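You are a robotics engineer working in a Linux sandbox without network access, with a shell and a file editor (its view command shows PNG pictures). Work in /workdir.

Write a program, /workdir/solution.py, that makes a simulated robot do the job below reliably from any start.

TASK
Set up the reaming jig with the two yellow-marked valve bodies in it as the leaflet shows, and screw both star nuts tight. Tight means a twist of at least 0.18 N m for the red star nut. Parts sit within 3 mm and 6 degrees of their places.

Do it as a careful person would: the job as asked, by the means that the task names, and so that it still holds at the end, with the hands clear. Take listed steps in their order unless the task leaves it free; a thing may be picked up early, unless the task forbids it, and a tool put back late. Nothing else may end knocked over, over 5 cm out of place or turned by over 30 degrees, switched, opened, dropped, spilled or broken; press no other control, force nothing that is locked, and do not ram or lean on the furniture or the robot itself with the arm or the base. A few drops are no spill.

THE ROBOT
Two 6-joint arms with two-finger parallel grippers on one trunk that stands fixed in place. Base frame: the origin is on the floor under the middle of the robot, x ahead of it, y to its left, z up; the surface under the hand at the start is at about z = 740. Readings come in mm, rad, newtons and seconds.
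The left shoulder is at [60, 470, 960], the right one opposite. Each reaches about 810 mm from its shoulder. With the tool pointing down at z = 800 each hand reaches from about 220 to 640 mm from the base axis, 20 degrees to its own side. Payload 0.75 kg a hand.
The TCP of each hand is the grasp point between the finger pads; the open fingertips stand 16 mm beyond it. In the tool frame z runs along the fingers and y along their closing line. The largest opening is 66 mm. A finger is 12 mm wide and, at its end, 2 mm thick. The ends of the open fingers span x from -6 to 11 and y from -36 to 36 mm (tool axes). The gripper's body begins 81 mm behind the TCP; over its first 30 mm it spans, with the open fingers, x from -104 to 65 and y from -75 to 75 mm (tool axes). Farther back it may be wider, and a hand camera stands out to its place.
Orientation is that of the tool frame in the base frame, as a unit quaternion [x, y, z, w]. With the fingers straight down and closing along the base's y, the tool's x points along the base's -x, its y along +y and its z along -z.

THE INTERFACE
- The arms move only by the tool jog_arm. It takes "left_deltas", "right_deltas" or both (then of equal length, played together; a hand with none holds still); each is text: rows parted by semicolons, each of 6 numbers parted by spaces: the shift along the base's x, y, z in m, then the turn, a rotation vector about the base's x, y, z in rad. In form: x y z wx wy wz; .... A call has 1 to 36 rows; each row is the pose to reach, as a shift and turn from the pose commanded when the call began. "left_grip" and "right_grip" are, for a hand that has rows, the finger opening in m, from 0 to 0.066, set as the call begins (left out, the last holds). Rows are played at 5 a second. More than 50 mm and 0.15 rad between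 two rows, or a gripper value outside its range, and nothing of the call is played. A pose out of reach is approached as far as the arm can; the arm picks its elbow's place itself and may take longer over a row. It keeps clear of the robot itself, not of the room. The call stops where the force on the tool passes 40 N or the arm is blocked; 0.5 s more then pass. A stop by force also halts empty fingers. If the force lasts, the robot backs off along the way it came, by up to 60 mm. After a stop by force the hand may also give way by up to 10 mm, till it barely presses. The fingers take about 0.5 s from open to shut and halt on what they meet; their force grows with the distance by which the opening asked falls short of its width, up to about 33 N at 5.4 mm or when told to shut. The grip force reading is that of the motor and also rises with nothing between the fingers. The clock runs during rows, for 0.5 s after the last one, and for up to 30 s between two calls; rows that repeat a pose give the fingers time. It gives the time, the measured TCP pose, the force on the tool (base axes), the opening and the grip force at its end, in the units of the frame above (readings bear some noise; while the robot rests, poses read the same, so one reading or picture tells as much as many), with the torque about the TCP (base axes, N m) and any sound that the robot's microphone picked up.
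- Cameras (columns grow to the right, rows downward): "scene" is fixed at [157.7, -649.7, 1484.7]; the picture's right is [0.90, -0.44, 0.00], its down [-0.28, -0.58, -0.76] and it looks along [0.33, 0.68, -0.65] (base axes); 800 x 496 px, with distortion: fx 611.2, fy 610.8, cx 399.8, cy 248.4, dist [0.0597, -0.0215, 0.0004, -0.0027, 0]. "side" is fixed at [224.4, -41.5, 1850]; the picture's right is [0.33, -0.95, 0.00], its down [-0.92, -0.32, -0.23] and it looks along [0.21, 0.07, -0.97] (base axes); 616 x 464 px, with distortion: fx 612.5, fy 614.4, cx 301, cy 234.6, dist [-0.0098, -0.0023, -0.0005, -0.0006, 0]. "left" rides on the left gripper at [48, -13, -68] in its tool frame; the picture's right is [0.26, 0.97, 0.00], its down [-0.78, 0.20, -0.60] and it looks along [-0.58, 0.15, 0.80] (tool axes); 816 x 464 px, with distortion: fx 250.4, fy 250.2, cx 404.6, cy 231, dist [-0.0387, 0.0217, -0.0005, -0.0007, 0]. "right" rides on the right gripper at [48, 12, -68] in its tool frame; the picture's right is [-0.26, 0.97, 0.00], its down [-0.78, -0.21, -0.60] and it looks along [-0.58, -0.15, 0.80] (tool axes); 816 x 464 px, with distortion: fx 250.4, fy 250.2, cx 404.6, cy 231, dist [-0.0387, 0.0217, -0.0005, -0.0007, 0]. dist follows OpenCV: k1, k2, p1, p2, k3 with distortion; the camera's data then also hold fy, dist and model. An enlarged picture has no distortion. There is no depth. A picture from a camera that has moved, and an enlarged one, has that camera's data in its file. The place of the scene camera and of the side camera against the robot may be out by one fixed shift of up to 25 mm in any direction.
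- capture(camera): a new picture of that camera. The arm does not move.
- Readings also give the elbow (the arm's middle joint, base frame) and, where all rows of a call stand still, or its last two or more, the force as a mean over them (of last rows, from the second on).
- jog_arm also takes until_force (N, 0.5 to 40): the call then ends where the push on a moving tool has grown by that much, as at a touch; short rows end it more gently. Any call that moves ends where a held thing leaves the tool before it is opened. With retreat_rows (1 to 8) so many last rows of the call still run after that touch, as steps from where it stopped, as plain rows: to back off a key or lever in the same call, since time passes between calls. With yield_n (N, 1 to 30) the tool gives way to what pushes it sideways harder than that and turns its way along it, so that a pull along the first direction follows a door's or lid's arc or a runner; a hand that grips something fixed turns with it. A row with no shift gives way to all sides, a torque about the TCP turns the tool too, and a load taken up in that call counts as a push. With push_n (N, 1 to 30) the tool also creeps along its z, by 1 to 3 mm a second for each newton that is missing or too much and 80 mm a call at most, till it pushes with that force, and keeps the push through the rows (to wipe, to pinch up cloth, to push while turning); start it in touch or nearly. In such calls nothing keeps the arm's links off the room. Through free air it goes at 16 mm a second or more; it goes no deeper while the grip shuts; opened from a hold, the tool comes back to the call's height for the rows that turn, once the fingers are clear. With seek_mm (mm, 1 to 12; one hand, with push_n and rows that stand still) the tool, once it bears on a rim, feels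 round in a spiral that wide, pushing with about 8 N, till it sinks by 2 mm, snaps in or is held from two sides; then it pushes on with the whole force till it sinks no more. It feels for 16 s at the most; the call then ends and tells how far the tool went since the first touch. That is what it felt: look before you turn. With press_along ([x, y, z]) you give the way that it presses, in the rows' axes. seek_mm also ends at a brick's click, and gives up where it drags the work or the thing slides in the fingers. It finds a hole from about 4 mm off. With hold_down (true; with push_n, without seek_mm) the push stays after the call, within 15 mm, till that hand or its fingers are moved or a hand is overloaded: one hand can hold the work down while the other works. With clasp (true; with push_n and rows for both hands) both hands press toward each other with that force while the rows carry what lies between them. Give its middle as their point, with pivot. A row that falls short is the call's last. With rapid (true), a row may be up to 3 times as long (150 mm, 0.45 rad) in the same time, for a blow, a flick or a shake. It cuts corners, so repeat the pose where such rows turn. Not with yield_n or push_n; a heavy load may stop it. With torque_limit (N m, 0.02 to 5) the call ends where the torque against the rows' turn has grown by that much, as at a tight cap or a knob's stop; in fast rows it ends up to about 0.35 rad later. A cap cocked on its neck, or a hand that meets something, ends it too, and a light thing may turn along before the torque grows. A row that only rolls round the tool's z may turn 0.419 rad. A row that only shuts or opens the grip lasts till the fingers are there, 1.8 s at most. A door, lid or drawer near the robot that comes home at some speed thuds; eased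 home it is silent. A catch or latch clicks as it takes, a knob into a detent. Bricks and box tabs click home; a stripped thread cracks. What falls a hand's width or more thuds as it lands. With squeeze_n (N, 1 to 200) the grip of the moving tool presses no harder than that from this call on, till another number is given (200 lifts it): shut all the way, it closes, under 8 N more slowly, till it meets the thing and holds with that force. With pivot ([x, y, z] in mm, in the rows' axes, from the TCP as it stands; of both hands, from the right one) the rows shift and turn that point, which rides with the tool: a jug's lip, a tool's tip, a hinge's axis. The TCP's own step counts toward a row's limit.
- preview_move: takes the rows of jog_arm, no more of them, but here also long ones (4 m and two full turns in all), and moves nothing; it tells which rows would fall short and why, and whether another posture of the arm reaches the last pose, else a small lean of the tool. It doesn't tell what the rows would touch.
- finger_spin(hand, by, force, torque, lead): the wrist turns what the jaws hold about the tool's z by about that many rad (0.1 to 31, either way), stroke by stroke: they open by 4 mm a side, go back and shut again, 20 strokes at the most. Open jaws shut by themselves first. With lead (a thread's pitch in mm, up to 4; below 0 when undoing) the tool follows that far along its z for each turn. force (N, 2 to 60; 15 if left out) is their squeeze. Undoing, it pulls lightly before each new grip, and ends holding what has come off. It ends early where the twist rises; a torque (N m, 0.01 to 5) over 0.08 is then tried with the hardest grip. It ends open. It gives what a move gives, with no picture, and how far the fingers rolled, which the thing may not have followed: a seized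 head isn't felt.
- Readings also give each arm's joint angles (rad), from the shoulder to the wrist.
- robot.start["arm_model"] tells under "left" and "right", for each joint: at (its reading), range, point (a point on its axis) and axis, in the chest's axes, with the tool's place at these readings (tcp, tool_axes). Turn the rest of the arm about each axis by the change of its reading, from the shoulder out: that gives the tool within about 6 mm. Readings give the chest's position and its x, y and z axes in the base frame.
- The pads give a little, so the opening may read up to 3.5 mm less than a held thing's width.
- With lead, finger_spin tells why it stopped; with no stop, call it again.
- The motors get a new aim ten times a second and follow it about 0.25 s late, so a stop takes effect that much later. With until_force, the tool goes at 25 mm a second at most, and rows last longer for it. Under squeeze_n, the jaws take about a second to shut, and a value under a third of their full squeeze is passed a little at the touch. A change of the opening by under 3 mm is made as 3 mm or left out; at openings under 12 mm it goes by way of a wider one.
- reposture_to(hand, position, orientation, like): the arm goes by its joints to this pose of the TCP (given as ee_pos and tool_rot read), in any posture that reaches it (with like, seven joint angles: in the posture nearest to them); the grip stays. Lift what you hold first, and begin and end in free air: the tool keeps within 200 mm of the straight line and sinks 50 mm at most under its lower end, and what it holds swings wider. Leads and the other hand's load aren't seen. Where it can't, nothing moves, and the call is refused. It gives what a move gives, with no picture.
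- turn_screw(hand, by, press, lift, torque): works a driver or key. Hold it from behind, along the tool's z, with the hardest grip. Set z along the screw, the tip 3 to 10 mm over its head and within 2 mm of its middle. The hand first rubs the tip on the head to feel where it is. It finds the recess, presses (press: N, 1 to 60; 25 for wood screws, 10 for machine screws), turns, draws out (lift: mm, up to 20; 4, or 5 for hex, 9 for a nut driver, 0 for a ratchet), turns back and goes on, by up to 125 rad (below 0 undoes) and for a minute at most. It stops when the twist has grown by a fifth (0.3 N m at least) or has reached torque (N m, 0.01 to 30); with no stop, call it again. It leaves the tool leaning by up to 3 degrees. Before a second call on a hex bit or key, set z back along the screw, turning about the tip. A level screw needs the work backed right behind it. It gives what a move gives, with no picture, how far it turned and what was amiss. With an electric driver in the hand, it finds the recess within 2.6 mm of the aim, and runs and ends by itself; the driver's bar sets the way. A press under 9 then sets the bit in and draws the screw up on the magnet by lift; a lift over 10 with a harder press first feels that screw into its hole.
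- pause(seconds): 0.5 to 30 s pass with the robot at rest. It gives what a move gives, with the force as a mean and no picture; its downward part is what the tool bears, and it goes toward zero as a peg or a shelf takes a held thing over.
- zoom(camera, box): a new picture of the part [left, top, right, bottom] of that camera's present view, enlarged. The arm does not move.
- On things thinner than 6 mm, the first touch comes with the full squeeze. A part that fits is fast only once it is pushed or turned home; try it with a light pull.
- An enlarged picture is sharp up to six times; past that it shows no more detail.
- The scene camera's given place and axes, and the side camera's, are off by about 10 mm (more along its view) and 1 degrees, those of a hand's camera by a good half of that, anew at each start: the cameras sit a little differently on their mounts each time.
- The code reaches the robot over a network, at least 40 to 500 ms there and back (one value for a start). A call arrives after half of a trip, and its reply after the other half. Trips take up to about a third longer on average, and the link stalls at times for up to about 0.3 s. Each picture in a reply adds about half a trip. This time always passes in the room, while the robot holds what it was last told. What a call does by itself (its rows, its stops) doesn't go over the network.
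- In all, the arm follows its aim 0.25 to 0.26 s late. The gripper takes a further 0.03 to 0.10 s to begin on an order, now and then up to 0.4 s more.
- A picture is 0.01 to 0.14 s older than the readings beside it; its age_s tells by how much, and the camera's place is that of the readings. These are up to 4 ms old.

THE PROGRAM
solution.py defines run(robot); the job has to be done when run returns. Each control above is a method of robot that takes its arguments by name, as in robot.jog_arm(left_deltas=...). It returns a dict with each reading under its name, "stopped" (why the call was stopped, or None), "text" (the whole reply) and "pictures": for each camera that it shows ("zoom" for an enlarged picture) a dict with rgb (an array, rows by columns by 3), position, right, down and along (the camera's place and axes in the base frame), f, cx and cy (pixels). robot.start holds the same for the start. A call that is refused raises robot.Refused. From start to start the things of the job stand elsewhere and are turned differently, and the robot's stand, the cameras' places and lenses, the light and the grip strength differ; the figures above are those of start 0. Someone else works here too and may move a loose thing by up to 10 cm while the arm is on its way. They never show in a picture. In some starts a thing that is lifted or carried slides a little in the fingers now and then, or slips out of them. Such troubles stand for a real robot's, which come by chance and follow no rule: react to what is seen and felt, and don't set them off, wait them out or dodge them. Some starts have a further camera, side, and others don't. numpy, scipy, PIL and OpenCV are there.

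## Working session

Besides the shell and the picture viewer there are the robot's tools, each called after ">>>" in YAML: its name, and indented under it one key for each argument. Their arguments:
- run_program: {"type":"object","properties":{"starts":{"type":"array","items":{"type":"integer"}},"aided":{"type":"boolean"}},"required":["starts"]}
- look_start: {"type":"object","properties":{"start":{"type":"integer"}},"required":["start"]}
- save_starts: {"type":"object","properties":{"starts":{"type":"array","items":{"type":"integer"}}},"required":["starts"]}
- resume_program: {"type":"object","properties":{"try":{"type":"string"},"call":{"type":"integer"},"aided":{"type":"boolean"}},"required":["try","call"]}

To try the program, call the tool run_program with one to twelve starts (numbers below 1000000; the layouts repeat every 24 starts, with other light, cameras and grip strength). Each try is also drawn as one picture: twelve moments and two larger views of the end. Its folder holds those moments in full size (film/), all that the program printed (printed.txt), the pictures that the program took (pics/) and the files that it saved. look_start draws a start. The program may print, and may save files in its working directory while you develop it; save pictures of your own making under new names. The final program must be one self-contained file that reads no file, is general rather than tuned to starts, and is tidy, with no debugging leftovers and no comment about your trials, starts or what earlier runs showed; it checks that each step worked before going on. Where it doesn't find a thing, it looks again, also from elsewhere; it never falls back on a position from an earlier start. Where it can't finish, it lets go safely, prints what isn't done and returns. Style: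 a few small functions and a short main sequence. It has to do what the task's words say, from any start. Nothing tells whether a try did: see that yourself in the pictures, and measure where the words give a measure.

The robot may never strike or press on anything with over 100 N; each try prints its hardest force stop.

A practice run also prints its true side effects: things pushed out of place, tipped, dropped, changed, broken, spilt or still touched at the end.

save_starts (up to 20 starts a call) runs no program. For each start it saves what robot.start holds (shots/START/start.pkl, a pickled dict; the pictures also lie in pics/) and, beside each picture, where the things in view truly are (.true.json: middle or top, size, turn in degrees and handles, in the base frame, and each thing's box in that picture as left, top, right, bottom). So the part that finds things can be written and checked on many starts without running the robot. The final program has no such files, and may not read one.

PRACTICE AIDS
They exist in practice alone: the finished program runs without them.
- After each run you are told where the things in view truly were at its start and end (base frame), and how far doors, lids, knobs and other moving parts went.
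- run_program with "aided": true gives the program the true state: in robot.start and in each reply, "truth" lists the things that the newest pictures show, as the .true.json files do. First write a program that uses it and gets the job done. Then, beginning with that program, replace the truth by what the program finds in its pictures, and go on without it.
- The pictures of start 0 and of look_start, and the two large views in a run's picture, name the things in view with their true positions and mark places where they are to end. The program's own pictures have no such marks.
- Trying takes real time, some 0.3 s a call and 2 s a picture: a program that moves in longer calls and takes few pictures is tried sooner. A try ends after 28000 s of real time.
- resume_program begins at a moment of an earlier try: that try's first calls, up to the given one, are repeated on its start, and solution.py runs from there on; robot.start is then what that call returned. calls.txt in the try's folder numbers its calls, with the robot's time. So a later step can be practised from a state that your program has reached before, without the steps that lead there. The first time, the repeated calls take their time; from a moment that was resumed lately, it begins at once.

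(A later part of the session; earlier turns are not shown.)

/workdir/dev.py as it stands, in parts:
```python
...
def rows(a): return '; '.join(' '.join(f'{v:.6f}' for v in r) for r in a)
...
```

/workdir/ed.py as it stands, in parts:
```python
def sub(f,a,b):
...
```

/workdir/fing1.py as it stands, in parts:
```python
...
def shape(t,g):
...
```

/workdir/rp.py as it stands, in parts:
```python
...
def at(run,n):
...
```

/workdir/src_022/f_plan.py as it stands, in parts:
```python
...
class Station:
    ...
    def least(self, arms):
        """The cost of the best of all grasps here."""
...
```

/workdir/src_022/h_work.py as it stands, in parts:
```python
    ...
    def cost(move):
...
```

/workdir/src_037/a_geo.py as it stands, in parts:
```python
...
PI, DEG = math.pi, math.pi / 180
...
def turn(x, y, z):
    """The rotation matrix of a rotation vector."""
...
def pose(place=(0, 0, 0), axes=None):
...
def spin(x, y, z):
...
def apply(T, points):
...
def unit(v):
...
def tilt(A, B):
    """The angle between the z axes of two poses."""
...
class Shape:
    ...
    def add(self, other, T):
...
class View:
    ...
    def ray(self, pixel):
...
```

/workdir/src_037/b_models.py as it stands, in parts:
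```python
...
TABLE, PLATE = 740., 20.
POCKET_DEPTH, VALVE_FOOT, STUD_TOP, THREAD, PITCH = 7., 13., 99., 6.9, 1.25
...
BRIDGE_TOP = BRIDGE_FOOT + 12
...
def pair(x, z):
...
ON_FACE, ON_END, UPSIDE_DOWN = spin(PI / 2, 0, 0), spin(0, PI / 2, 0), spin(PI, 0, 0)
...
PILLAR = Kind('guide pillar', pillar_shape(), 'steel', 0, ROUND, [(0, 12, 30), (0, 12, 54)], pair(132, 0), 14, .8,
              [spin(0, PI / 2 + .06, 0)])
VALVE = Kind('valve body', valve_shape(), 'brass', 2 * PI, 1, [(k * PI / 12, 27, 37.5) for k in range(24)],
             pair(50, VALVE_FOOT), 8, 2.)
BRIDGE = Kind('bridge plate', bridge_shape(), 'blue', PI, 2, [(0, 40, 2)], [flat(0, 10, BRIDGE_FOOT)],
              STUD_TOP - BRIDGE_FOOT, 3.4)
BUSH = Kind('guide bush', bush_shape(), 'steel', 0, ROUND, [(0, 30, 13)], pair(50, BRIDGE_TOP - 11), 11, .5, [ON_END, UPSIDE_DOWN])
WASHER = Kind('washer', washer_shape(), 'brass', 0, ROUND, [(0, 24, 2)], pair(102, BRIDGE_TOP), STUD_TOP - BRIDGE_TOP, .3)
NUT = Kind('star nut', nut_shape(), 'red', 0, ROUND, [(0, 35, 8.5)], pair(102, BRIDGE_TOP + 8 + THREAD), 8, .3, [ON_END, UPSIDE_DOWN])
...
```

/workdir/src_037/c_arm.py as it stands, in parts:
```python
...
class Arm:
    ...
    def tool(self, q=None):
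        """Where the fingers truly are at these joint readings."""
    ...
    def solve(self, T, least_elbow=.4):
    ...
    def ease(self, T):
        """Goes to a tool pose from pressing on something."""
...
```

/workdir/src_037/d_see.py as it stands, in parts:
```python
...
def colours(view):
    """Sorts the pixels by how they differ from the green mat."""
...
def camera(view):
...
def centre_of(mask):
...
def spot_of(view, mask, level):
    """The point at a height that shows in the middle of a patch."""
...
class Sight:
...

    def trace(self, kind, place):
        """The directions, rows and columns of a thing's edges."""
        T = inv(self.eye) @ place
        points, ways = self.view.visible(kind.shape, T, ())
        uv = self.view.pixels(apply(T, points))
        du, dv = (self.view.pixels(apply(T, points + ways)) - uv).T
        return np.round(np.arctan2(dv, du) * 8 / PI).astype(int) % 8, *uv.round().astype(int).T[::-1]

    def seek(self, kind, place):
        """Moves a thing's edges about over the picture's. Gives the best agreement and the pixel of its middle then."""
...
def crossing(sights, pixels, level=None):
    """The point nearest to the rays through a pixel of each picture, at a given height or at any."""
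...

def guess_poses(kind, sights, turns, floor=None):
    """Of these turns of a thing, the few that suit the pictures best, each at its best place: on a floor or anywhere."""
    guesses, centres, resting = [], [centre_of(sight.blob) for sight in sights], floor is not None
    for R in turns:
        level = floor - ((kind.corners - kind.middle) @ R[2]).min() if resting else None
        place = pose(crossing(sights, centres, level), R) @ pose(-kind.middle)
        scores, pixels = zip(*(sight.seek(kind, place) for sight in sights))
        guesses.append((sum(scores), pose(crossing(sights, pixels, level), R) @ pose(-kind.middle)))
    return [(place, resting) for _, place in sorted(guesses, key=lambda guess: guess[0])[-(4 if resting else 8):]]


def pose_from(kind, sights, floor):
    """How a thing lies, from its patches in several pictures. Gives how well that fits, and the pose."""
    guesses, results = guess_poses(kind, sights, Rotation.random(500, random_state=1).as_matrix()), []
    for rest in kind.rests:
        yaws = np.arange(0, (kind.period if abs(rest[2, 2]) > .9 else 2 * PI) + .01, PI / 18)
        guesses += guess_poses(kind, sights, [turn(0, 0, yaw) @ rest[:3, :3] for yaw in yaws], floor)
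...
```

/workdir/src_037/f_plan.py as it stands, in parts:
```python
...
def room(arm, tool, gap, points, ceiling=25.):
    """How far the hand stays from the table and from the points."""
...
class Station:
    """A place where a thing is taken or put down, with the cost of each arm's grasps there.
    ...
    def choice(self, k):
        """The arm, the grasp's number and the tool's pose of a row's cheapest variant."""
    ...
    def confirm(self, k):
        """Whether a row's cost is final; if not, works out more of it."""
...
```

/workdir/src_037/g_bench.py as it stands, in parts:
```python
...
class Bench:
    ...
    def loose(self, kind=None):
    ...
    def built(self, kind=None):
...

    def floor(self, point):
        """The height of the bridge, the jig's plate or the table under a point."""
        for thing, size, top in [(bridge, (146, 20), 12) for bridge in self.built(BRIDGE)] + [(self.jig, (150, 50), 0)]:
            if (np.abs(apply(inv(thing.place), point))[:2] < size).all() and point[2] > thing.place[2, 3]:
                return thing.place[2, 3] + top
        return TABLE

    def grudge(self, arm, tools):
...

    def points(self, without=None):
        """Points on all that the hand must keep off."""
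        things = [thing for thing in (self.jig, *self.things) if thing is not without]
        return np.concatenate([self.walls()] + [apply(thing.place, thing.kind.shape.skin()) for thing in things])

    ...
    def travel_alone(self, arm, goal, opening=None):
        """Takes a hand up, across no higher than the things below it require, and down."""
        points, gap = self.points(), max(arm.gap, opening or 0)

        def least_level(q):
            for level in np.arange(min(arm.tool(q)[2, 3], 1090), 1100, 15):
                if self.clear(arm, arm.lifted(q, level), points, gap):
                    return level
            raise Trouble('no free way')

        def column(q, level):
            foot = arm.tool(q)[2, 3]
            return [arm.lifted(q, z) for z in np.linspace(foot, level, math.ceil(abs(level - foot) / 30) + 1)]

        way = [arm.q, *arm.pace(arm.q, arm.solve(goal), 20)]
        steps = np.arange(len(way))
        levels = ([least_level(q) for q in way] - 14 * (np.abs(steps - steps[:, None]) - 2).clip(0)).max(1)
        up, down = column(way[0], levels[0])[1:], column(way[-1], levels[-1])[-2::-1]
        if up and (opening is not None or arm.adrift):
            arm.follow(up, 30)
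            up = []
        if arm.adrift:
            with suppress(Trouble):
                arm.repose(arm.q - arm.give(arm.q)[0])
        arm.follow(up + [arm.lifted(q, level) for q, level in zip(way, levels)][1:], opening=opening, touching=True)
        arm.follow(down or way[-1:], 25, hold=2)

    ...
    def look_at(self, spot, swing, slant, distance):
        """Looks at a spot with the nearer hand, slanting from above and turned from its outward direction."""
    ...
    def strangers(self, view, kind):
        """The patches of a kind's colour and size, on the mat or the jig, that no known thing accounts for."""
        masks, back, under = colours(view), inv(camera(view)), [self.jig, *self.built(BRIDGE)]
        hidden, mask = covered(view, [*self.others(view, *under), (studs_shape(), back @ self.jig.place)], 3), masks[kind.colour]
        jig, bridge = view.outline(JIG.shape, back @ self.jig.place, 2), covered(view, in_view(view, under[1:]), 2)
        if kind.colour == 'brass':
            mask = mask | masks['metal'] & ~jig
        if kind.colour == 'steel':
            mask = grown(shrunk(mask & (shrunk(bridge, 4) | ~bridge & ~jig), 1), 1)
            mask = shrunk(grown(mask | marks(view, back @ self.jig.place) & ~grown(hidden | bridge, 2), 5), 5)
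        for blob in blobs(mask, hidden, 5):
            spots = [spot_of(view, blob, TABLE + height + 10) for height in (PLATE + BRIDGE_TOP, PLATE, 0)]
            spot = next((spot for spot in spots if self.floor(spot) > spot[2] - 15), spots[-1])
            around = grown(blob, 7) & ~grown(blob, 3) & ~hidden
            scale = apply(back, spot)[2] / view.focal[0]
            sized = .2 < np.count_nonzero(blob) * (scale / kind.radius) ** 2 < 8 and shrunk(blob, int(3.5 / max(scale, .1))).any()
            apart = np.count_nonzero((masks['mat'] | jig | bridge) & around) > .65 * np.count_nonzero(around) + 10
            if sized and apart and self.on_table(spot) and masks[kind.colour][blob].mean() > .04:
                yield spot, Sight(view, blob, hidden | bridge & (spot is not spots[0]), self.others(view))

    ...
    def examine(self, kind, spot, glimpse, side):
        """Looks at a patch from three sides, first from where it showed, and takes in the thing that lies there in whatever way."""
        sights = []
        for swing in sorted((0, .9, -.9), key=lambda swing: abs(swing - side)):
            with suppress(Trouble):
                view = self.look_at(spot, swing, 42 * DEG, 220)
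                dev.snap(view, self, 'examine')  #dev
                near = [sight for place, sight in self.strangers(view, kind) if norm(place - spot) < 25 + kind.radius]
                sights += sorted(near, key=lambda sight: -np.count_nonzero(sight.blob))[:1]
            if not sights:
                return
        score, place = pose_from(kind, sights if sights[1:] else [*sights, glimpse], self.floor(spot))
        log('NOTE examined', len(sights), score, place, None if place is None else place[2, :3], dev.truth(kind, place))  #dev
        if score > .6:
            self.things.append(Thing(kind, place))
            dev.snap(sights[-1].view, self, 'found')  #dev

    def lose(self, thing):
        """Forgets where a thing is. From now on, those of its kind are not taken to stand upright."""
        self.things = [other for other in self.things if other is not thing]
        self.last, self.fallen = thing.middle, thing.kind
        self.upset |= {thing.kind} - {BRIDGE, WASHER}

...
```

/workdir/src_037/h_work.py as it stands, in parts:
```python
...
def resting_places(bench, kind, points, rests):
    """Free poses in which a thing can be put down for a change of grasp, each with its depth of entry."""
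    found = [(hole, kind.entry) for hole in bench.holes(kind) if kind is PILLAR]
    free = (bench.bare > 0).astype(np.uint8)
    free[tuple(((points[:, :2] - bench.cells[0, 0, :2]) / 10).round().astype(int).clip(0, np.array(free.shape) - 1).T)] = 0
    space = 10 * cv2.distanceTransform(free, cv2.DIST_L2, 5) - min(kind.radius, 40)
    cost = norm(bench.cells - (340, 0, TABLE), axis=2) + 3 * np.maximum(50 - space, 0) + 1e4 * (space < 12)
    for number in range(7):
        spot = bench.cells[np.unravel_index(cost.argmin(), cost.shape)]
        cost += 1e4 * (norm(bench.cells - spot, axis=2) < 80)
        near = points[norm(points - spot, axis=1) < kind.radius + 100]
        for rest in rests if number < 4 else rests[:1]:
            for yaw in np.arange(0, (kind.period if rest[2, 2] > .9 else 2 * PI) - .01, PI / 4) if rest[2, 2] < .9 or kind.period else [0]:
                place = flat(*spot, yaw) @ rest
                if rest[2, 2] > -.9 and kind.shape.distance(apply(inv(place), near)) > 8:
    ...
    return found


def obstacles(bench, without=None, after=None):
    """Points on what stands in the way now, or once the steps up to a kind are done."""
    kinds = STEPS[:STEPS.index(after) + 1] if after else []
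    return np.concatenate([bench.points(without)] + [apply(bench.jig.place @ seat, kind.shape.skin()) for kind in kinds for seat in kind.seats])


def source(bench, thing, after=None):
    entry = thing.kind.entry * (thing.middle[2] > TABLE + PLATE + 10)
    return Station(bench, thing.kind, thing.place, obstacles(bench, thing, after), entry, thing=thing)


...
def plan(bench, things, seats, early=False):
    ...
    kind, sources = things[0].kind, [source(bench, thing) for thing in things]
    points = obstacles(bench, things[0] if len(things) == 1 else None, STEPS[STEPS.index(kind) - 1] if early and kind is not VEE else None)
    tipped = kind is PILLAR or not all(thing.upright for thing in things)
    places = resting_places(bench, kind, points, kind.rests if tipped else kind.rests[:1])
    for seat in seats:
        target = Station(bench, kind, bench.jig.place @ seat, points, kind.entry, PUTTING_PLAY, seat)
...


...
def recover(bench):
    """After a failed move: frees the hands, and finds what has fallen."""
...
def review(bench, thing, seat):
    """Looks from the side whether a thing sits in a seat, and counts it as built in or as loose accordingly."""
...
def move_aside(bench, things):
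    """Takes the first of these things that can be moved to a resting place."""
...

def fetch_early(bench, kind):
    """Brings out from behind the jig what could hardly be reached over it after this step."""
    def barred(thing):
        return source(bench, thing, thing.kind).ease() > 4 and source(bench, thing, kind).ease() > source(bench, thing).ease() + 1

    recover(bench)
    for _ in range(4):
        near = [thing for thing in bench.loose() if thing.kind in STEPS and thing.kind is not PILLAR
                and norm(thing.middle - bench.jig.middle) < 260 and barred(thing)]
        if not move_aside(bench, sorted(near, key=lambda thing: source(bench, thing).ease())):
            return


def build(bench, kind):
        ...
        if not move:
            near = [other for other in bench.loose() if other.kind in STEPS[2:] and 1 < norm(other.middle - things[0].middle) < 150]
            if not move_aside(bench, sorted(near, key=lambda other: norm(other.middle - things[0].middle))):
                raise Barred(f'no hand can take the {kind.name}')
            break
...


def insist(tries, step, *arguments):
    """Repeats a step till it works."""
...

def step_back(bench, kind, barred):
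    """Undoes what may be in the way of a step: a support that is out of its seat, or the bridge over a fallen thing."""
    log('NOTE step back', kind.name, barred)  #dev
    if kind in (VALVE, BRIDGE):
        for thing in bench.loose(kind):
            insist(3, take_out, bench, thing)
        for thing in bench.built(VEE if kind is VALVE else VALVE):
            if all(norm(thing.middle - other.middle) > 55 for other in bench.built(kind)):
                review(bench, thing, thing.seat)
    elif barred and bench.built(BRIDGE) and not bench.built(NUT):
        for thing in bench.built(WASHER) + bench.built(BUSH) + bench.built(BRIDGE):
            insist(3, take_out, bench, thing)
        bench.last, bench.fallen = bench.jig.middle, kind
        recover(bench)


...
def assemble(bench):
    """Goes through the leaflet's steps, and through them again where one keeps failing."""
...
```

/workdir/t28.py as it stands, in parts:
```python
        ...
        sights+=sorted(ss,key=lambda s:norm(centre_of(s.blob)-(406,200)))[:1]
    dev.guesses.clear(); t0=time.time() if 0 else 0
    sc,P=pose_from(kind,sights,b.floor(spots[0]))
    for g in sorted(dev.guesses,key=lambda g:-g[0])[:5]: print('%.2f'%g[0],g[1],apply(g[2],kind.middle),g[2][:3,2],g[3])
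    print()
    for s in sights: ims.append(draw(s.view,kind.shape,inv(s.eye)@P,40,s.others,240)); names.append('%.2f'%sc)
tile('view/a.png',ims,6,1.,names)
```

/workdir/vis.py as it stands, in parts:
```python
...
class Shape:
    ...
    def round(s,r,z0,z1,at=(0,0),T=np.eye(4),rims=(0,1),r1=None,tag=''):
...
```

```bash
cd /workdir; python - <<'E'
from ed import sub
sub('d_see.py','''def guess_poses(kind, sights, turns, floor=None):
    """Of these turns of a thing, the few that suit the pictures best, each at its best place: on a floor or anywhere."""
    guesses, centres, resting = [], [centre_of(sight.blob) for sight in sights], floor is not None
    for R in turns:
        level = floor - ((kind.corners - kind.middle) @ R[2]).min() if resting else None
        place = pose(crossing(sights, centres, level), R) @ pose(-kind.middle)
        scores, pixels = zip(*(sight.seek(kind, place) for sight in sights))
        guesses.append((sum(scores), pose(crossing(sights, pixels, level), R) @ pose(-kind.middle)))
    return [(place, resting) for _, place in sorted(guesses, key=lambda guess: guess[0])[-(4 if resting else 8):]]


def pose_from(kind, sights, floor):
    """How a thing lies, from its patches in several pictures. Gives how well that fits, and the pose."""
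    guesses, results = guess_poses(kind, sights, Rotation.random(500, random_state=1).as_matrix()), []
    for rest in kind.rests:
''','''def guess_poses(kind, sights, turns, floor=None, middles=None):
    """Of these turns of a thing, the few that suit the pictures best, each at its best place: on a floor or anywhere."""
    guesses, centres, resting = [], [centre_of(sight.blob) for sight in sights], floor is not None
    for R, middle in product(turns, middles or [None]):
        level = floor - ((kind.corners - kind.middle) @ R[2]).min() if resting else None
        place = pose(crossing(sights, centres, level) if middle is None else middle, R) @ pose(-kind.middle)
        scores, pixels = zip(*(sight.seek(kind, place) for sight in sights))
        guesses.append((sum(scores), pose(crossing(sights, pixels, level), R) @ pose(-kind.middle)))
    return [(place, resting) for _, place in sorted(guesses, key=lambda guess: guess[0])[-(4 if resting else 8):]]


def guess_leaning(kind, sights):
    """Poses of a long thing on the line that the long axes of its patches have in common."""
    normals, point = np.array([sight.plane() for sight in sights]), crossing(sights, [centre_of(sight.blob) for sight in sights])
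    point += np.linalg.lstsq(normals, [normal @ (sight.eye[:3, 3] - point) for normal, sight in zip(normals, sights)], .1)[0]
    way = np.linalg.svd(normals)[2][2]
    frame = turn(0, 0, math.atan2(way[1], way[0])) @ turn(0, -math.asin(way[2]), 0)
    turns = [frame @ turn(0, pitch, yaw) @ turn(0, 0, flip) @ kind.rests[-1][:3, :3]
             for pitch, yaw, flip in product(*[np.array([-4., 0, 4]) / kind.radius] * 2, (0, PI))]
    return guess_poses(kind, sights, turns, middles=[point + way * x for x in np.arange(-kind.radius, kind.radius, 12)])


def pose_from(kind, sights, floor):
    """How a thing lies, from its patches in several pictures. Gives how well that fits, and the pose."""
    guesses, results = guess_poses(kind, sights, Rotation.random(500, random_state=1).as_matrix()), []
    guesses += guess_leaning(kind, sights) if kind in (PILLAR, BRIDGE) else []
    for rest in kind.rests:
''')
sub('d_see.py','''    def trace(self, kind, place):''','''    def plane(self):
        """The normal of the plane through the eye and the patch's long axis."""
        pixels = np.argwhere(self.blob)[:, ::-1]
        rays = unit(np.array([self.view.ray(pixel) for pixel in pixels[::len(pixels) // 300 + 1]]))
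        return self.eye[:3, :3] @ np.linalg.svd(rays)[2][2]

    def trace(self, kind, place):''')
sub('b_models.py',"STUD_TOP - BRIDGE_TOP, .3)","STUD_TOP - BRIDGE_TOP, .3, [ON_END])")
sub('b_models.py',"             pair(50, VALVE_FOOT), 8, 2.)","             pair(50, VALVE_FOOT), 8, 2., [spin(.06 - PI / 2, 0, 0)])")
sub('g_bench.py','''    def floor(self, point):
        """The height of the bridge, the jig's plate or the table under a point."""
        for thing, size, top in [(bridge, (146, 20), 12) for bridge in self.built(BRIDGE)] + [(self.jig, (150, 50), 0)]:
            if (np.abs(apply(inv(thing.place), point))[:2] < size).all() and point[2] > thing.place[2, 3]:
                return thing.place[2, 3] + top
        return TABLE
''','''    def floors(self):
        """The flat things that another may come to lie on, each with its half size and the height of its top."""
        bridges = [(thing, (146, 20), thing.place[2, 3] + 12) for thing in self.things if thing.kind is BRIDGE and thing.upright]
        return [(self.jig, (150, 50), TABLE + PLATE), *bridges]

    def floor(self, point):
        """The height of the bridge, the jig's plate or the table under a point."""
        return max((top for thing, size, top in self.floors()
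                    if (np.abs(apply(inv(thing.place), point))[:2] < size).all() and point[2] > top - 3), default=TABLE)
''')
sub('g_bench.py',"under = colours(view), inv(camera(view)), [self.jig, *self.built(BRIDGE)]","under = colours(view), inv(camera(view)), [thing for thing, _, _ in self.floors()]")
sub('g_bench.py','''            spots = [spot_of(view, blob, TABLE + height + 10) for height in (PLATE + BRIDGE_TOP, PLATE, 0)]
            spot = next((spot for spot in spots if self.floor(spot) > spot[2] - 15), spots[-1])
''','''            spots = [spot_of(view, blob, top + 10) for _, _, top in self.floors()]
            spot = next((spot for spot in spots[::-1] if self.floor(spot) > spot[2] - 15), spot_of(view, blob, TABLE + 10))
''')
sub('g_bench.py',"hidden | bridge & (spot is not spots[0])","hidden | bridge & (spot is not spots[-1])")
sub('g_bench.py',"        self.upset |= {thing.kind} - {BRIDGE, WASHER}","        self.upset.add(thing.kind)")
sub('g_bench.py',"view = self.look_at(spot, swing, 42 * DEG, 220)","view = self.look_at(spot, swing, 42 * DEG, max(220, 2 * kind.radius))")
E
for r in 157 156 158; do ls runs/037_start$r | grep "examine\|search\|pkl" | awk '{printf "%s ",$0}' | sed 's/.jpg//g; s/_examine/e/g; s/_search/s/g; s/.pkl//g' | cut -c1-900; echo; done
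```

```text
b0032 b0077 b0083 b0108 b0151 b0185 b0239 b0265 b0307 b0322 b0502 b0566 b0622 b0681 b0745 b0801 b0860 b0924 b0980 b1039 b1103 rec s0189s s0192e s0195e s0198e s0326s s0329e s0332e s0335e s0339s s0343e s0347s s0350s s0356s s0362s s0366s s0370s s0374s s0380s s0384s s0388s s0392s s0398s s0401e s0404e s0407e s0411s s0415e s0419s s0423s s0427s s0430e s0434s s0438s s0444s s0448s s0452s s0456s s0507s s0511s s0514e s0517e s0520e s0524s s0528s s0532s s0536s s0540s s0546s s0552e s0558s s0562s s0566s s0571s s0575s s0578e s0581e s0584e s0588s s0592s s0596s s0600s s0604s s0610s s0614s s0618s s0622s s0627s s0631s s0634e s0637e s0640e s0644s s0648s s0652s s0655e s0659s s0663s s0669s s0673s s0677s s0681s s0686s s0690s s0693e s0696e s0699e s0703s s0707s s0711s s0715s s0719s s0725s s0731e s0737s s0741s s0745s s0750s s0754s s0757e s0760e s0763e s0767s s0771s s0775s s0779s s0783s s0789s s0793s s0797s s0801s 

b0032 b0045 b0081 b0124 b0155 b0197 b0242 b0255 b0311 b0357 b0382 b0408 b0442 b0470 b0496 b0500 b0520 b0533 b0550 b0560 b0569 b0578 b0587 b0596 rec s0055s s0058e s0061e s0064e s0085s s0088e s0091e s0094e s0130s s0133e s0136e s0262s s0265e s0268e s0414s s0537s s0540e s0543e s0547s s0554s s0557e s0560e 

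b0032 b0050 b0073 b0095 b0117 b0138 b0178 b0211 b0222 b0261 b0295 b0328 b0343 b0382 b0394 b0410 b0442 b0468 b0492 b0515 b0529 b0536 b0543 b0554 b0557 b0564 b0593 b0597 b0604 b0611 b0622 b0625 b0632 b0639 b0650 b0653 b0660 b0667 b0678 b0681 b0688 b0695 rec s0226s s0229e s0232e s0235e s0299s s0302e s0305e s0308e s0349s s0352e s0355e s0358e s0398s s0401e s0404e s0407e s0414s s0417e s0472s s0533s s0540s s0547s s0554s s0561s s0568s s0601s s0608s s0615s s0622s s0629s s0636s s0643s s0650s s0657s s0664s s0671s s0678s s0685s s0692s s0699s s0706s 
```

```bash
cd /workdir; sed -i 's/dev.guesses.clear(); t0=time.time() if 0 else 0/dev.guesses.clear(); import time; t0=time.time()/; s/^    print()$/    print("%.0fs"%(time.time()-t0))/; s/\[:5\]: print/[:3]: print/; s/,40,s.others,240/,max(40,kind.radius*1.2),s.others,240/' t28.py; OMP_NUM_THREADS=1 python t28.py 037_start157:322:329,332,335:PILLAR 037_start157:502:514,517,520:PILLAR 037_start156:533:537,540,543:BRIDGE 037_start158:394:401,404,407:BRIDGE 037_start158:222:229,232,235:PILLAR 037_start165:349:369,372,375:VALVE 2>&1 | cut -c1-150
```

```text
[(array([555., 191., 750.]), np.int64(1007))]
[(array([562., 171., 750.]), np.int64(1523)), (array([727., -47., 750.]), np.int64(3856))]
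[(array([804., 208., 750.]), np.int64(4422)), (array([551., 199., 750.]), np.int64(795)), (array([266.,  71., 750.]), np.int64(2288))]
0.64 [0.85 0.31 0.76] [550.89 173.59 757.82] [-0.03 -0.94  0.35] False
0.64 [0.84 0.31 0.76] [550.29 174.21 758.52] [-0.01 -0.95  0.32] False
0.63 [0.84 0.31 0.76] [550.6  174.04 758.11] [-0.01 -0.95  0.32] False
11s
[(array([562., 171., 750.]), np.int64(1653)), (array([727., -40., 750.]), np.int64(4440))]
[(array([555., 187., 750.]), np.int64(1176))]
[(array([803., 212., 750.]), np.int64(3764)), (array([551., 198., 750.]), np.int64(791)), (array([268.,  66., 750.]), np.int64(1755))]
0.65 [0.85 0.31 0.78] [550.57 173.49 757.91] [-0.03 -0.94  0.34] False
0.64 [0.85 0.31 0.77] [550.92 173.33 757.43] [-0.03 -0.94  0.34] False
0.64 [0.84 0.3  0.78] [550.32 173.83 758.17] [-0.02 -0.95  0.32] False
10s
[(array([338., -94., 750.]), np.int64(10638))]
[(array([ 302., -107.,  750.]), np.int64(14293))]
[(array([310., -97., 750.]), np.int64(13659))]
0.90 [0.92 0.84 0.93] [367.98 -87.12 777.59] [-0.22 -0.01  0.97] False
0.90 [0.92 0.84 0.93] [367.98 -87.11 777.57] [-0.22 -0.01  0.97] False
0.71 [0.69 0.63 0.8 ] [ 278.2  -121.51  754.06] [-0.23 -0.04  0.97] False
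21s
[(array([411., 317., 750.]), np.int64(15180))]
[(array([431., 310., 750.]), np.int64(10714))]
[(array([409., 306., 750.]), np.int64(15065))]
0.91 [0.9  0.86 0.97] [461.2  255.07 779.26] [-0.19  0.15  0.97] False
0.91 [0.9  0.86 0.97] [461.2  255.07 779.26] [-0.19  0.15  0.97] False
0.67 [0.63 0.59 0.79] [397.04 327.6  755.26] [-0.19  0.16  0.97] False
22s
[(array([564., 377., 750.]), np.int64(1523))]
[(array([560., 391., 750.]), np.int64(763)), (array([289., 676., 750.]), np.int64(12725)), (array([785., 213., 750.]), np.int64(5705))]
[(array([759., 430., 750.]), np.int64(588)), (array([321., 136., 750.]), np.int64(591)), (array([564., 381., 750.]), np.int64(1618))]
0.65 [0.79 0.36 0.68] [566.06 372.83 745.88] [-0.35  0.93 -0.06] True
0.61 [0.74 0.42 0.68] [567.06 372.69 744.67] [-0.33  0.94 -0.09] False
0.61 [0.75 0.41 0.67] [566.23 374.1  745.2 ] [-0.4   0.92 -0.05] False
11s
[(array([ 611., -104.,  750.]), np.int64(3838))]
[(array([ 603., -103.,  750.]), np.int64(4007))]
[(array([ 608., -108.,  750.]), np.int64(4390))]
0.82 [0.86 0.55 0.93] [ 596.13 -107.64  764.68] [-1.   -0.07  0.06] True
0.82 [0.86 0.55 0.93] [ 596.13 -107.65  764.68] [-1.   -0.07  0.06] True
0.78 [0.86 0.55 0.93] [ 595.33 -107.27  765.71] [-1.   -0.05  0.06] False
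19s
```

```bash
cd /workdir; python - <<'E'
from ed import sub
sub('g_bench.py','''    def points(self, without=None):
        """Points on all that the hand must keep off."""
        things = [thing for thing in (self.jig, *self.things) if thing is not without]''','''    def points(self, *without):
        """Points on all that the hand must keep off."""
        things = [thing for thing in (self.jig, *self.things) if thing not in without]''')
sub('g_bench.py',"        if score > .6:\n            self.things.append","        if score > (.57 if kind is PILLAR else .6):\n            self.things.append")
sub('h_work.py','''def obstacles(bench, without=None, after=None):''','''def obstacles(bench, without, after=None):''')
sub('h_work.py',"np.concatenate([bench.points(without)] +","np.concatenate([bench.points(*without)] +")
sub('h_work.py','''def source(bench, thing, after=None):
    entry = thing.kind.entry * (thing.middle[2] > TABLE + PLATE + 10)
    return Station(bench, thing.kind, thing.place, obstacles(bench, thing, after), entry, thing=thing)
''','''def source(bench, thing, after=None, without=()):
    entry = thing.kind.entry * (thing.middle[2] > TABLE + PLATE + 10)
    return Station(bench, thing.kind, thing.place, obstacles(bench, [thing, *without], after), entry, thing=thing)
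''')
sub('h_work.py','''    points = obstacles(bench, things[0] if len(things) == 1 else None, STEPS[STEPS.index(kind) - 1] if early and kind is not VEE else None)
    tipped = kind is PILLAR or not all(thing.upright for thing in things)
    places = resting_places(bench, kind, points, kind.rests if tipped else kind.rests[:1])
''','''    points = obstacles(bench, [] if things[1:] else things, STEPS[STEPS.index(kind) - 1] if early and kind is not VEE else None)
    tipped = [kind.rest(pose(axes=thing.place[:3, :3])) for thing in things if not thing.upright]
    rests = kind.rests[:1] + tipped if kind is VALVE else kind.rests if tipped or kind is PILLAR else kind.rests[:1]
    places = resting_places(bench, kind, points, rests)
''')
sub('h_work.py','''def fetch_early(bench, kind):
    """Brings out from behind the jig what could hardly be reached over it after this step."""
    def barred(thing):
        return source(bench, thing, thing.kind).ease() > 4 and source(bench, thing, kind).ease() > source(bench, thing).ease() + 1

    recover(bench)
    for _ in range(4):
        near = [thing for thing in bench.loose() if thing.kind in STEPS and thing.kind is not PILLAR
                and norm(thing.middle - bench.jig.middle) < 260 and barred(thing)]
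        if not move_aside(bench, sorted(near, key=lambda thing: source(bench, thing).ease())):
            return
''','''def hemmed_in(bench, thing):
    return source(bench, thing).ease() == np.inf


def make_room(bench, thing):
    """Moves aside the loose neighbour that is most in the way of taking a thing."""
    near = [other for other in bench.loose() if other.kind in STEPS[2:] and 1 < norm(other.middle - thing.middle) < 150]
    return move_aside(bench, sorted(near, key=lambda other: (source(bench, thing, None, [other]).ease(),
                                                             norm(other.middle - thing.middle))))


def fetch_early(bench, kind):
    """Brings out from behind the jig what could hardly be reached over it after this step."""
    def barred(thing):
        without = bench.loose() if hemmed_in(bench, thing) else []
        now, soon, last = (source(bench, thing, after, without) for after in (None, kind, thing.kind))
        return last.ease() > 4 and soon.ease() > now.ease() + 1

    recover(bench)
    for _ in range(5):
        near = [thing for thing in bench.loose() if thing.kind in STEPS and thing.kind is not PILLAR
                and norm(thing.middle - bench.jig.middle) < 260 and barred(thing)]
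        near.sort(key=lambda thing: source(bench, thing).ease())
        if not move_aside(bench, near) and not any(make_room(bench, thing) for thing in near if hemmed_in(bench, thing)):
            return
''')
sub('h_work.py','''            near = [other for other in bench.loose() if other.kind in STEPS[2:] and 1 < norm(other.middle - things[0].middle) < 150]
            if not move_aside(bench, sorted(near, key=lambda other: norm(other.middle - things[0].middle))):
''','''            if not make_room(bench, things[0]):
''')
sub('h_work.py','''def step_back(bench, kind, barred):
    """Undoes what may be in the way of a step: a support that is out of its seat, or the bridge over a fallen thing."""
    log('NOTE step back', kind.name, barred)  #dev
    if kind in (VALVE, BRIDGE):
        for thing in bench.loose(kind):
            insist(3, take_out, bench, thing)
        for thing in bench.built(VEE if kind is VALVE else VALVE):
            if all(norm(thing.middle - other.middle) > 55 for other in bench.built(kind)):
                review(bench, thing, thing.seat)
    elif barred and bench.built(BRIDGE) and not bench.built(NUT):
        for thing in bench.built(WASHER) + bench.built(BUSH) + bench.built(BRIDGE):
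            insist(3, take_out, bench, thing)
        bench.last, bench.fallen = bench.jig.middle, kind
        recover(bench)
''','''def check_supports(bench, kind):
    """Clears the jig of a valve body or bridge that will not sit, and looks at what it has to rest on."""
    for thing in bench.loose(kind):
        insist(3, take_out, bench, thing)
    for thing in bench.built(VEE if kind is VALVE else VALVE):
        if all(norm(thing.middle - other.middle) > 55 for other in bench.built(kind)):
            review(bench, thing, thing.seat)


def dismantle(bench, kind):
    """Takes the jig apart as far as it takes to find and reach a thing that has fallen into it or behind it."""
    for thing in bench.built(WASHER) + bench.built(BUSH) + bench.built(BRIDGE):
        insist(3, take_out, bench, thing)
    bench.last, bench.fallen = bench.jig.middle, kind
    recover(bench)
    for stuck in [thing for thing in bench.loose(kind) if hemmed_in(bench, thing)]:
        for thing in sorted(bench.built(VALVE) + bench.built(PILLAR), key=lambda thing: norm(thing.middle - stuck.middle))[:2]:
            insist(3, take_out, bench, thing)
            if move_aside(bench, [stuck]):
                break
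''')
sub('h_work.py','''            with suppress(Trouble):
                step_back(bench, kind, isinstance(trouble, Barred) and left % 2 == 0)
''','''            log('NOTE step back', kind.name, trouble)  #dev
            with suppress(Trouble):
                if isinstance(trouble, Barred) and left % 2 == 0 and not bench.built(NUT):
                    dismantle(bench, kind)
                elif kind in (VALVE, BRIDGE):
                    check_supports(bench, kind)
''')
E
cat > t45.py <<'E'
# offline continuation of planning from a saved bench: t45.py run:bcall ...
from rp import *
import time
dev.quiet=True
def one(a):
    run,n=a.split(':'); b=at(run,int(n)); out=[]; t0=time.time()
    for arm in b.arms: arm.held=None
    def do(bench,m):
        thing=m.source.thing; tl=lambda T:int(np.degrees(tilt(T,DOWN))+.5)
        out.append('%s(%d,%d)%s%s c%.1f t%d/%d'%(thing.kind.name.split()[-1][:4],*thing.place[:2,3],'>(%d,%d,z%.1f)'%(*m.target.place[:2,3],m.target.place[2,2]) if m.target.seat is None else '',m.arm.name[0],m.cost,tl(m.take),tl(m.put)))
        thing.place=m.target.place; thing.seat=m.target.seat
    h_work.carry=do; b.search=lambda *a:None; h_work.review=lambda *a:None
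    try: assemble(b)
    except Trouble as e: out.append('FAIL %s'%e)
    print(a,'%.0fs'%(time.time()-t0),'; '.join(out),flush=True)
if __name__=='__main__':
    from multiprocessing import Pool
    with Pool(2,maxtasksperchild=1) as p: p.map(one,sys.argv[1:],1)
E
OMP_NUM_THREADS=1 python t45.py 037_start146:52 037_start146:502 037_start165:394
```

```text
037_start146:502 20s wash(534,160)>(320,80,z1.0)l c2.7 t8/8; bush(534,108)>(410,40,z1.0)l c3.1 t16/16; bush(532,8)>(350,180,z1.0)l c4.2 t30/30; plat(533,58)>(410,270,z1.0)l c5.0 t23/23; pill(530,-73)>(370,-60,z1.0)r c3.2 t16/16; wash(619,-51)>(320,130,z1.0)r c13.8 t45/45; pill(370,-60)r c0.4 t16/16; plat(410,270)l c1.2 t23/23; bush(350,180)l c1.4 t30/30; bush(410,40)l c0.3 t16/16; wash(320,80)r c0.9 t23/23; wash(320,130)l c0.2 t8/8; nut(311,37)r c0.9 t23/23; nut(656,-221)>(320,80,z1.0)r c4.0 t23/23; nut(320,80)l c0.1 t8/8
037_start146:52 31s bloc(423,188)l c7.7 t45/45; bloc(339,201)l c6.4 t41/41; bloc(426,318)l c2.7 t23/23; bloc(639,239)l c3.7 t30/30; bloc(378,397)l c1.2 t30/30; bloc(641,172)l c4.1 t16/16; bush(578,-145)>(330,-30,z1.0)r c3.4 t16/16; wash(619,-50)>(440,60,z1.0)r c14.4 t45/45; pill(551,370)>(340,-100,z1.0)l c3.9 t22/23; pill(340,-100)r c0.4 t16/16; pill(544,321)l c0.1 t7/8; body(348,272)l c1.7 t30/30; body(482,-276)>(347,-92,z1.0)r c3.9 t0/0; body(347,-92)l c1.3 t23/23; plat(406,-26)l c1.7 t23/23; bush(384,-215)r c1.4 t30/30; bush(330,-30)l c0.3 t16/16; wash(554,-404)r c0.9 t16/16; wash(440,60)l c0.3 t8/8; nut(312,34)r c0.9 t23/23; nut(656,-224)>(320,80,z1.0)r c4.0 t23/23; nut(320,80)l c0.1 t8/8
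037_start165:394 40s FAIL no hand can take the valve body
```

```bash
cd /workdir; grep -h "MOVE washer" runs/03[0-6]_start{2,26,50,74,98,122}/log.txt 2>/dev/null | cut -c1-200; cat > t44.py <<'E'
from rp import *
dev.quiet=True
b=at('037_start146',52);t=[t for t in b.loose(WASHER) if t.middle[0]>580 and t.middle[1]>-200][0]
s=source(b,t,None,b.loose()); c0=s.costs.copy(); print(s.ease())
N=len(s.tools); rows=[]
for k in range(2*N):
    for j in np.nonzero(c0[k]<np.inf)[0]:
        arm=b.arms[k//N]; tool=s.tools[k%N,j]
        rows.append((room(arm,tool,38,s.points),c0[k,j],k//N,round(np.degrees(LEANS[k%N])),j,tool[:3,2],arm.solve(tool)))
rows.sort(key=lambda r:-r[0])
for r in rows[:8]: print('%.1f %.1f'%r[:2],*r[2:])
print(b.arms[1].errors[:9])
b=at('037_start165',394); t=b.loose(VALVE)[0]; kind=VALVE
s=source(b,t); print(s.ease(),[(k//len(s.tools),int(np.degrees(LEANS[k%len(LEANS)])),(k%len(s.tools))//len(LEANS)) for k in np.argsort(s.least)[:6]])
pts=obstacles(b,[t]); rests=kind.rests[:1]+[kind.rest(pose(axes=t.place[:3,:3]))]
pl=resting_places(b,kind,pts,rests); print(len(pl),sum(p[2,2]<.9 for p,_ in pl))
st=[Station(b,kind,p,pts,0) for p,_ in pl if p[2,2]<.9]
print([round(x.ease(),1) for x in st][:16])
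print([round((x.least+s.least).min(),1) for x in st][:16])
up=[Station(b,kind,p,pts,0) for p,_ in pl if p[2,2]>.9]
print([round(min((x.least+u.least).min() for u in up),1) for x in st][:16])
E
OMP_NUM_THREADS=1 python t44.py | sed 's/np.float64//g'
```

```text
 188   341 MOVE washer <619.2 -47.3 739.8 y0.0 t0.1> relay <330.0 -30.0 740.0 y0.0 t0.0> right 24 10.16 <614.4 -57.9 755.5 y60.0 t41.2> <330.0 -41.1 755.1 y90.0 t41.0>
 262   510 MOVE washer <626.8 110.7 740.2 y-0.0 t0.1> relay <400.0 180.0 740.0 y0.0 t0.0> left 24 6.97 <625.0 113.7 760.3 y119.9 t29.9> <396.6 179.1 760.1 y-165.0 t30.0>
 452   890 MOVE washer <558.8 -398.8 739.3 y0.0 t0.1> relay <360.0 -30.0 740.0 y0.0 t0.0> right 24 3.00 <562.1 -398.4 757.3 y-172.5 t0.1> <361.7 -27.1 758.0 y-120.0 t0.0>
 473   932 MOVE washer <361.4 -28.7 741.3 y52.8 t0.4> [-102.0 10.0] <532.5 164.0 836.0 y-90.4 t0.0> left 24 0.47 <361.1 -28.5 761.0 y120.1 t15.9> <532.3 164.3 855.7 y134.6 t16.0>
 173   306 MOVE washer <620.0 -50.8 740.0 y0.0 t0.1> relay <330.0 -30.0 740.0 y0.0 t0.0> right 24 9.83 <615.1 -61.4 755.7 y60.1 t41.2> <330.0 -41.1 755.1 y90.0 t41.0>
 441   800 MOVE washer <555.8 -402.8 739.5 y0.0 t0.0> [102.0 10.0] <531.8 -42.9 836.0 y-90.7 t0.0> right 24 0.84 <555.5 -403.0 759.2 y-150.0 t16.0> <531.5 -43.1 855.7 y-135.7 t16.0>
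 466   840 MOVE washer <330.0 -28.8 739.7 y30.1 t0.1> [-102.0 10.0] <534.1 161.1 836.0 y-90.7 t0.0> left 24 0.38 <330.6 -30.3 758.8 y112.6 t7.9> <535.2 160.0 855.0 y134.3 t8.0>
7.584250968304129
4.5 5.9 1 45 104 [ 0.28  0.65 -0.7 ] [ 0.47  1.15  0.86  0.9   0.7  -1.16]
2.5 6.7 1 50 104 [ 0.31  0.7  -0.64] [ 0.46  1.13  0.95  1.13  0.64 -1.39]
1.9 5.3 1 50 9 [ 0.29  0.71 -0.64] [ 0.46  1.14  0.93  1.11  0.67 -1.45]
1.8 5.7 1 45 57 [ 0.35  0.62 -0.7 ] [ 0.5   1.1   0.96  0.9   0.57 -1.25]
0.7 5.2 1 50 8 [ 0.38  0.66 -0.64] [ 0.49  1.09  1.04  1.16  0.52 -1.42]
0.7 6.6 1 50 103 [ 0.4   0.66 -0.64] [ 0.49  1.08  1.05  1.18  0.5  -1.35]
0.2 7.8 1 55 104 [ 0.33  0.75 -0.57] [ 0.45  1.13  1.02  1.37  0.63 -1.63]
0.2 7.0 1 50 58 [ 0.28  0.71 -0.64] [ 0.46  1.14  0.92  1.11  0.68 -1.54]
[ 0.    0.   -0.01 -0.07 -0.05 -0.01 -4.95 20.38  0.04]
6.761978131217271 [(np.int64(1), -80, np.int64(17)), (np.int64(1), -45, np.int64(19)), (np.int64(1), -45, np.int64(17)), (np.int64(1), -55, np.int64(20)), (np.int64(1), -50, np.int64(20)), (np.int64(1), -41, np.int64(17))]
88 32
[(3.1), (3.1), (3.0), (3.0), (3.1), (3.1), (3.0), (3.0), (3.0), (3.1), (3.1), (3.0), (3.1), (3.1), (3.1), (3.0)]
[(inf), (12.0), (12.1), (inf), (inf), (inf), (inf), (inf), (inf), (inf), (inf), (inf), (inf), (inf), (inf), (inf)]
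[(6.0), (6.0), (6.2), (8.5), (6.3), (5.9), (5.9), (8.1), (6.1), (6.0), (6.2), (8.2), (6.2), (5.9), (5.9), (6.7)]
```

```bash
cd /workdir; cat > t44.py <<'E'
from rp import *
dev.quiet=True
b=at('037_start165',394); t=b.loose(VALVE)[0]; kind=VALVE
s=source(b,t)
for k in range(len(s.least)):
    while s.least[k]<np.inf and not s.confirm(k): pass
pts=obstacles(b,[t]); rests=kind.rests[:1]+[kind.rest(pose(axes=t.place[:3,:3]))]
pl=resting_places(b,kind,pts,rests)
st=[Station(b,kind,p,pts,0) for p,_ in pl if p[2,2]<.9]
for k in np.nonzero(s.least<np.inf)[0]:
    print(k//len(s.tools),int(np.degrees(LEANS[k%len(LEANS)])),(k%len(s.tools))//len(LEANS),'%.1f'%s.least[k],s.choice(k)[2][:3,2],s.costs[k].argmin(),[round(float(x.least[k]),1) for x in st if x.least[k]<np.inf])
print([x.place[:2,3] for x in st[::8]])
E
OMP_NUM_THREADS=1 python t44.py | sed 's/np.float64//g'
```

```text
1 -80 16 8.9 [ 0.1   0.24 -0.97] 1 []
1 -80 17 6.8 [ 0.1   0.21 -0.97] 0 []
1 -80 18 9.2 [ 0.1   0.18 -0.98] 2 []
[array([375.16, 140.52]), array([415.16, 210.52]), array([495.16, 200.52]), array([385.16, 290.52])]
```

```bash
cd /workdir; python - <<'E'
from ed import sub
sub('h_work.py','''    cost = norm(bench.cells - (340, 0, TABLE), axis=2) + 3 * np.maximum(50 - space, 0) + 1e4 * (space < 12)
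    for number in range(7):
        spot = bench.cells[np.unravel_index(cost.argmin(), cost.shape)]
''','''    cost = 3 * np.maximum(50 - space, 0) + 1e4 * (space < 12)
    for number, y in enumerate((0, 0, -200, 200, 0, 0, 0)):
        spot = bench.cells[np.unravel_index((cost + norm(bench.cells - (340, y, TABLE), axis=2)).argmin(), cost.shape)]
''')
E
OMP_NUM_THREADS=1 python t45.py 037_start165:394 037_start146:52 | cut -c1-700; OMP_NUM_THREADS=1 timeout 500 python t8.py 2>&1 | cut -c1-220
```

```text
037_start165:394 11s body(620,-107)>(439,-244,z0.1)r c18.4 t13/13; body(439,-244)r c5.9 t33/55; plat(332,-87)r c1.5 t23/23; bush(414,-189)r c1.4 t30/30; bush(548,-326)r c0.3 t8/8; wash(369,-310)r c2.6 t37/37; wash(494,-367)r c0.1 t8/8; nut(400,0)l c0.8 t16/16; nut(521,-260)r c0.1 t8/8
037_start146:52 31s bloc(423,188)l c7.7 t45/45; bloc(339,201)l c6.4 t41/41; bloc(426,318)l c2.7 t23/23; bloc(639,239)l c3.7 t30/30; bloc(378,397)l c1.2 t30/30; bloc(641,172)l c4.1 t16/16; bush(578,-145)>(330,-30,z1.0)r c3.4 t16/16; wash(619,-50)>(440,60,z1.0)r c14.4 t45/45; pill(551,370)>(340,-100,z1.0)l c3.9 t22/23; pill(340,-100)r c0.4 t16/16; pill(544,321)l c0.1 t7/8; body(348,272)l c1.7 t30/30; body(482,-276)>(347,-92,z1.0)r c3.9 t0/0; body(347,-92)l c1.3 t23/23; plat(406,-26)l c1.7 t23/23; bush(384,-215)r c1.4 t30/30; bush(330,-30)l c0.3 t16/16; wash(554,-404)r c0.9 t16/16; wash(440,60)l c0.3 t8/8; nut(312,34)r c0.9 t23/23; nut(656,-224)>(320,80,z1.0)r c4.0 t23/23; nut(320,80)l c0.1 t8/
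1 15s n20 
0 18s n19 pill(516,304)>(360,-20)l c2.7 t9/8; body(614,-49)r c3.8 t33/30*
3 28s n20 bloc(565,142)l c3.3 t15/8*; pill(563,279)>(290,-110)l c3.5 t21/23
2 31s n26 wash(619,-47)>(330,-30)r c10.2 t41/41*; pill(547,372)>(340,-100)l c4.1 t23/23
4 26s n21 pill(631,248)>(330,200)l c6.4 t15/16; pill(330,200)r c3.5 t45/45
5 35s n22 bloc(437,74)r c7.0 t39/37*; bloc(598,-70)r c6.3 t33/30*; bloc(602,97)>(320,0)l c7.5 t26/23*; pill(545,249)>(320,50)l c2.7 t1/0
6 17s n22 pill(609,272)>(320,20)l c3.0 t7/8
7 16s n22 bloc(573,59)>(310,-30)l c6.2 t26/23*; pill(459,99)r c2.6 t40/41
8 17s n23 bloc(647,78)>(380,230)l c9.2 t32/30*; pill(512,332)l c4.9 t55/55; body(652,29)>(401,240)l c9.8 t39/37*; body(739,-209)>(457,-137)r c13.2 t51/50*; bush(606,-286)>(450,-30)r c3.7 t16/16; wash(486,-205)>(450,-30)r
9 20s n19 pill(528,326)>(360,160)l c5.3 t1/0; pill(360,160)r c2.8 t41/41
10 25s n19 bloc(574,109)l c3.8 t21/16*; pill(531,300)>(300,140)l c4.1 t1/0; bush(600,-99)r c2.7 t15/8*
11 15s n18 bloc(552,90)l c4.1 t15/8*; pill(412,281)>(320,60)l c2.7 t1/0
13 19s n25 bloc(387,374)>(410,-70)l c9.2 t30/30; bloc(555,242)l c3.8 t33/30*; bloc(608,114)l c6.0 t26/23*; pill(640,302)>(320,100)l c3.4 t15/16; body(622,-11)>(327,107)r c10.5 t41/41
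12 24s n22 pill(458,200)>(320,80)l c3.2 t0/0
14 21s n21 bloc(687,442)l c9.7 t13/0*; pill(602,387)l c3.4 t44/45; l29/80
15 21s n21 bloc(596,28)>(410,-10)r c19.6 t45/45; pill(466,251)>(380,90)l c3.8 t0/0
17 13s n19 
16 17s n21 body(572,-55)r c4.6 t39/37*
19 26s n19 pill(500,337)>(280,200)l c4.7 t1/0; pill(280,200)r c2.2 t37/37; body(582,119)l c4.2 t32/30*; bush(580,-77)r c2.9 t20/16*
18 40s n22 pill(675,438)l c2.0 t30/30
20 19s n22 bloc(467,74)l c4.4 t21/16*; bloc(678,164)l c6.9 t33/30*
22 22s n22 pill(568,301)>(330,130)l c4.2 t1/0
21 30s n20 bloc(419,40)r c3.9 t32/30*; pill(588,299)>(400,180)l c6.3 t8/8; pill(400,180)r c3.8 t45/45; body(631,-72)>(447,-277)r c5.6 t37/37
23 20s n19 pill(608,250)>(360,-160)l c5.7 t41/41; body(647,-70)r c5.7 t43/41*
```

```bash
cd /workdir; cat t43.py; ls runs/037_start162 | grep "search\|pkl" | awk '{printf "%s ",$0}' | sed 's/.jpg//g; s/_search/s/g; s/.pkl//g' | cut -c1-300; echo;  ls runs/037_start166 | grep "search\|pkl" | awk '{printf "%s ",$0}' | sed 's/.jpg//g; s/_search/s/g; s/.pkl//g' | cut -c1-300
```

```text
# strangers in recorded pictures: run bcall kind calls...
from rp import *
dev.quiet=True
run,bn,kn,*ns=sys.argv[1:]; b=at(run,int(bn)); r=dev.robot
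for a in b.arms: a.held=None
ns=list(map(int,ns)) or [int(f.split('/')[-1][1:5]) for f in sorted(glob.glob('runs/%s/s*_search.jpg'%run)) if int(f.split('/')[-1][1:5])>int(bn)][:22]
for n in ns:
    name,k,rep=r.log[n]; arm=[x for x in b.arms if x.name==k['camera']][0]
    arm.read(r.log[n-1][2]); r.n=n-1; view=arm.look(); b.align(view)
    print(n,*['(%d,%d,%d)a%d'%(*p,np.count_nonzero(s.blob)) for p,s in b.strangers(view,globals()[kn])],end='; ')
print()
from mm import tile
ims=[];N=[]
for n in ns:
    name,k,rep=r.log[n]; arm=[x for x in b.arms if x.name==k['camera']][0]
    arm.read(r.log[n-1][2]); r.n=n-1; view=arm.look(); b.align(view)
    for p,s in b.strangers(view,globals()[kn]):
        o=view.rgb[:,:,::-1].copy(); cv2.drawContours(o,cv2.findContours(s.blob.view(np.uint8),0,1)[0],-1,(255,0,255),1); c=centre_of(s.blob); K=1.7
        ims.append(cv2.warpAffine(o,np.array([[-K,0,90+K*c[0]],[0,-K,90+K*c[1]]]),(180,180))); N.append('%d z%d'%(n,p[2]))
if ims: tile('view/%s.png'%os.environ.get('O','a'),ims[:24],8,1.,N)
b0032 b0043 b0077 b0110 b0133 b0146 b0301 b0398 b0457 b0502 b0558 b0627 b0679 b0734 b0802 b0847 b0902 b0975 b1037 b1088 b1141 rec s0047s s0150s s0154s s0161s s0164s s0167s s0185s s0192s s0196s s0206s s0210s s0213s s0219s s0223s s0229s s0233s s0240s s0244s s0248s s0252s s0256s s0259s s0262s s0268s s0

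b0032 b0055 b0075 b0099 b0118 b0142 b0146 b0169 b0200 b0383 b0450 b0501 b0559 b0626 b0677 b0735 b0803 b0854 b0912 b0971 b1022 b1081 b1149 rec s0207s s0214s s0222s s0225s s0231s s0237s s0241s s0245s s0249s s0258s s0261s s0265s s0269s s0275s s0282s s0290s s0294s s0307s s0311s s0315s s0321s s0324s s032
```

```bash
cd /workdir; export OMP_NUM_THREADS=1; O=a python t43.py 037_start162 146 VEE 150 154 161 164 167 185 192 196 206 210 213 219 223; O=b python t43.py 037_start166 200 PILLAR 207 214 222 225 231 237 241 245 249 258 261 265 269; python - <<'E'
import cv2,numpy as np
a,b=cv2.imread('view/a.png'),cv2.imread('view/b.png'); w=max(a.shape[1],b.shape[1])
p=lambda i:np.pad(i,((0,4),(0,w-i.shape[1]),(0,0)))
cv2.imwrite('view/a.png',np.vstack([p(a),p(b)]))
E
```

```text
150 (391,159,761)a517; 154 (516,12,761)a171; 161 (379,162,761)a508; 164 (378,160,761)a695; 167 (517,10,761)a106 (385,197,761)a296; 185 (521,118,761)a74 (371,162,761)a111; 192; 196 (518,165,761)a110 (497,192,761)a162 (520,120,761)a184 (463,148,750)a103 (464,113,750)a87 (381,159,761)a879; 206 (559,278,761)a99; 210 (381,163,761)a679; 213; 219; 223 (475,-4,750)a407; 
207 (788,249,750)a1620 (428,61,750)a921; 214 (258,332,750)a9380; 222 (410,58,760)a606; 225; 231; 237 (430,53,750)a209; 241; 245; 249 (560,79,760)a1226; 258 (431,107,750)a199; 261 (407,128,760)a1947; 265; 269; 
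```

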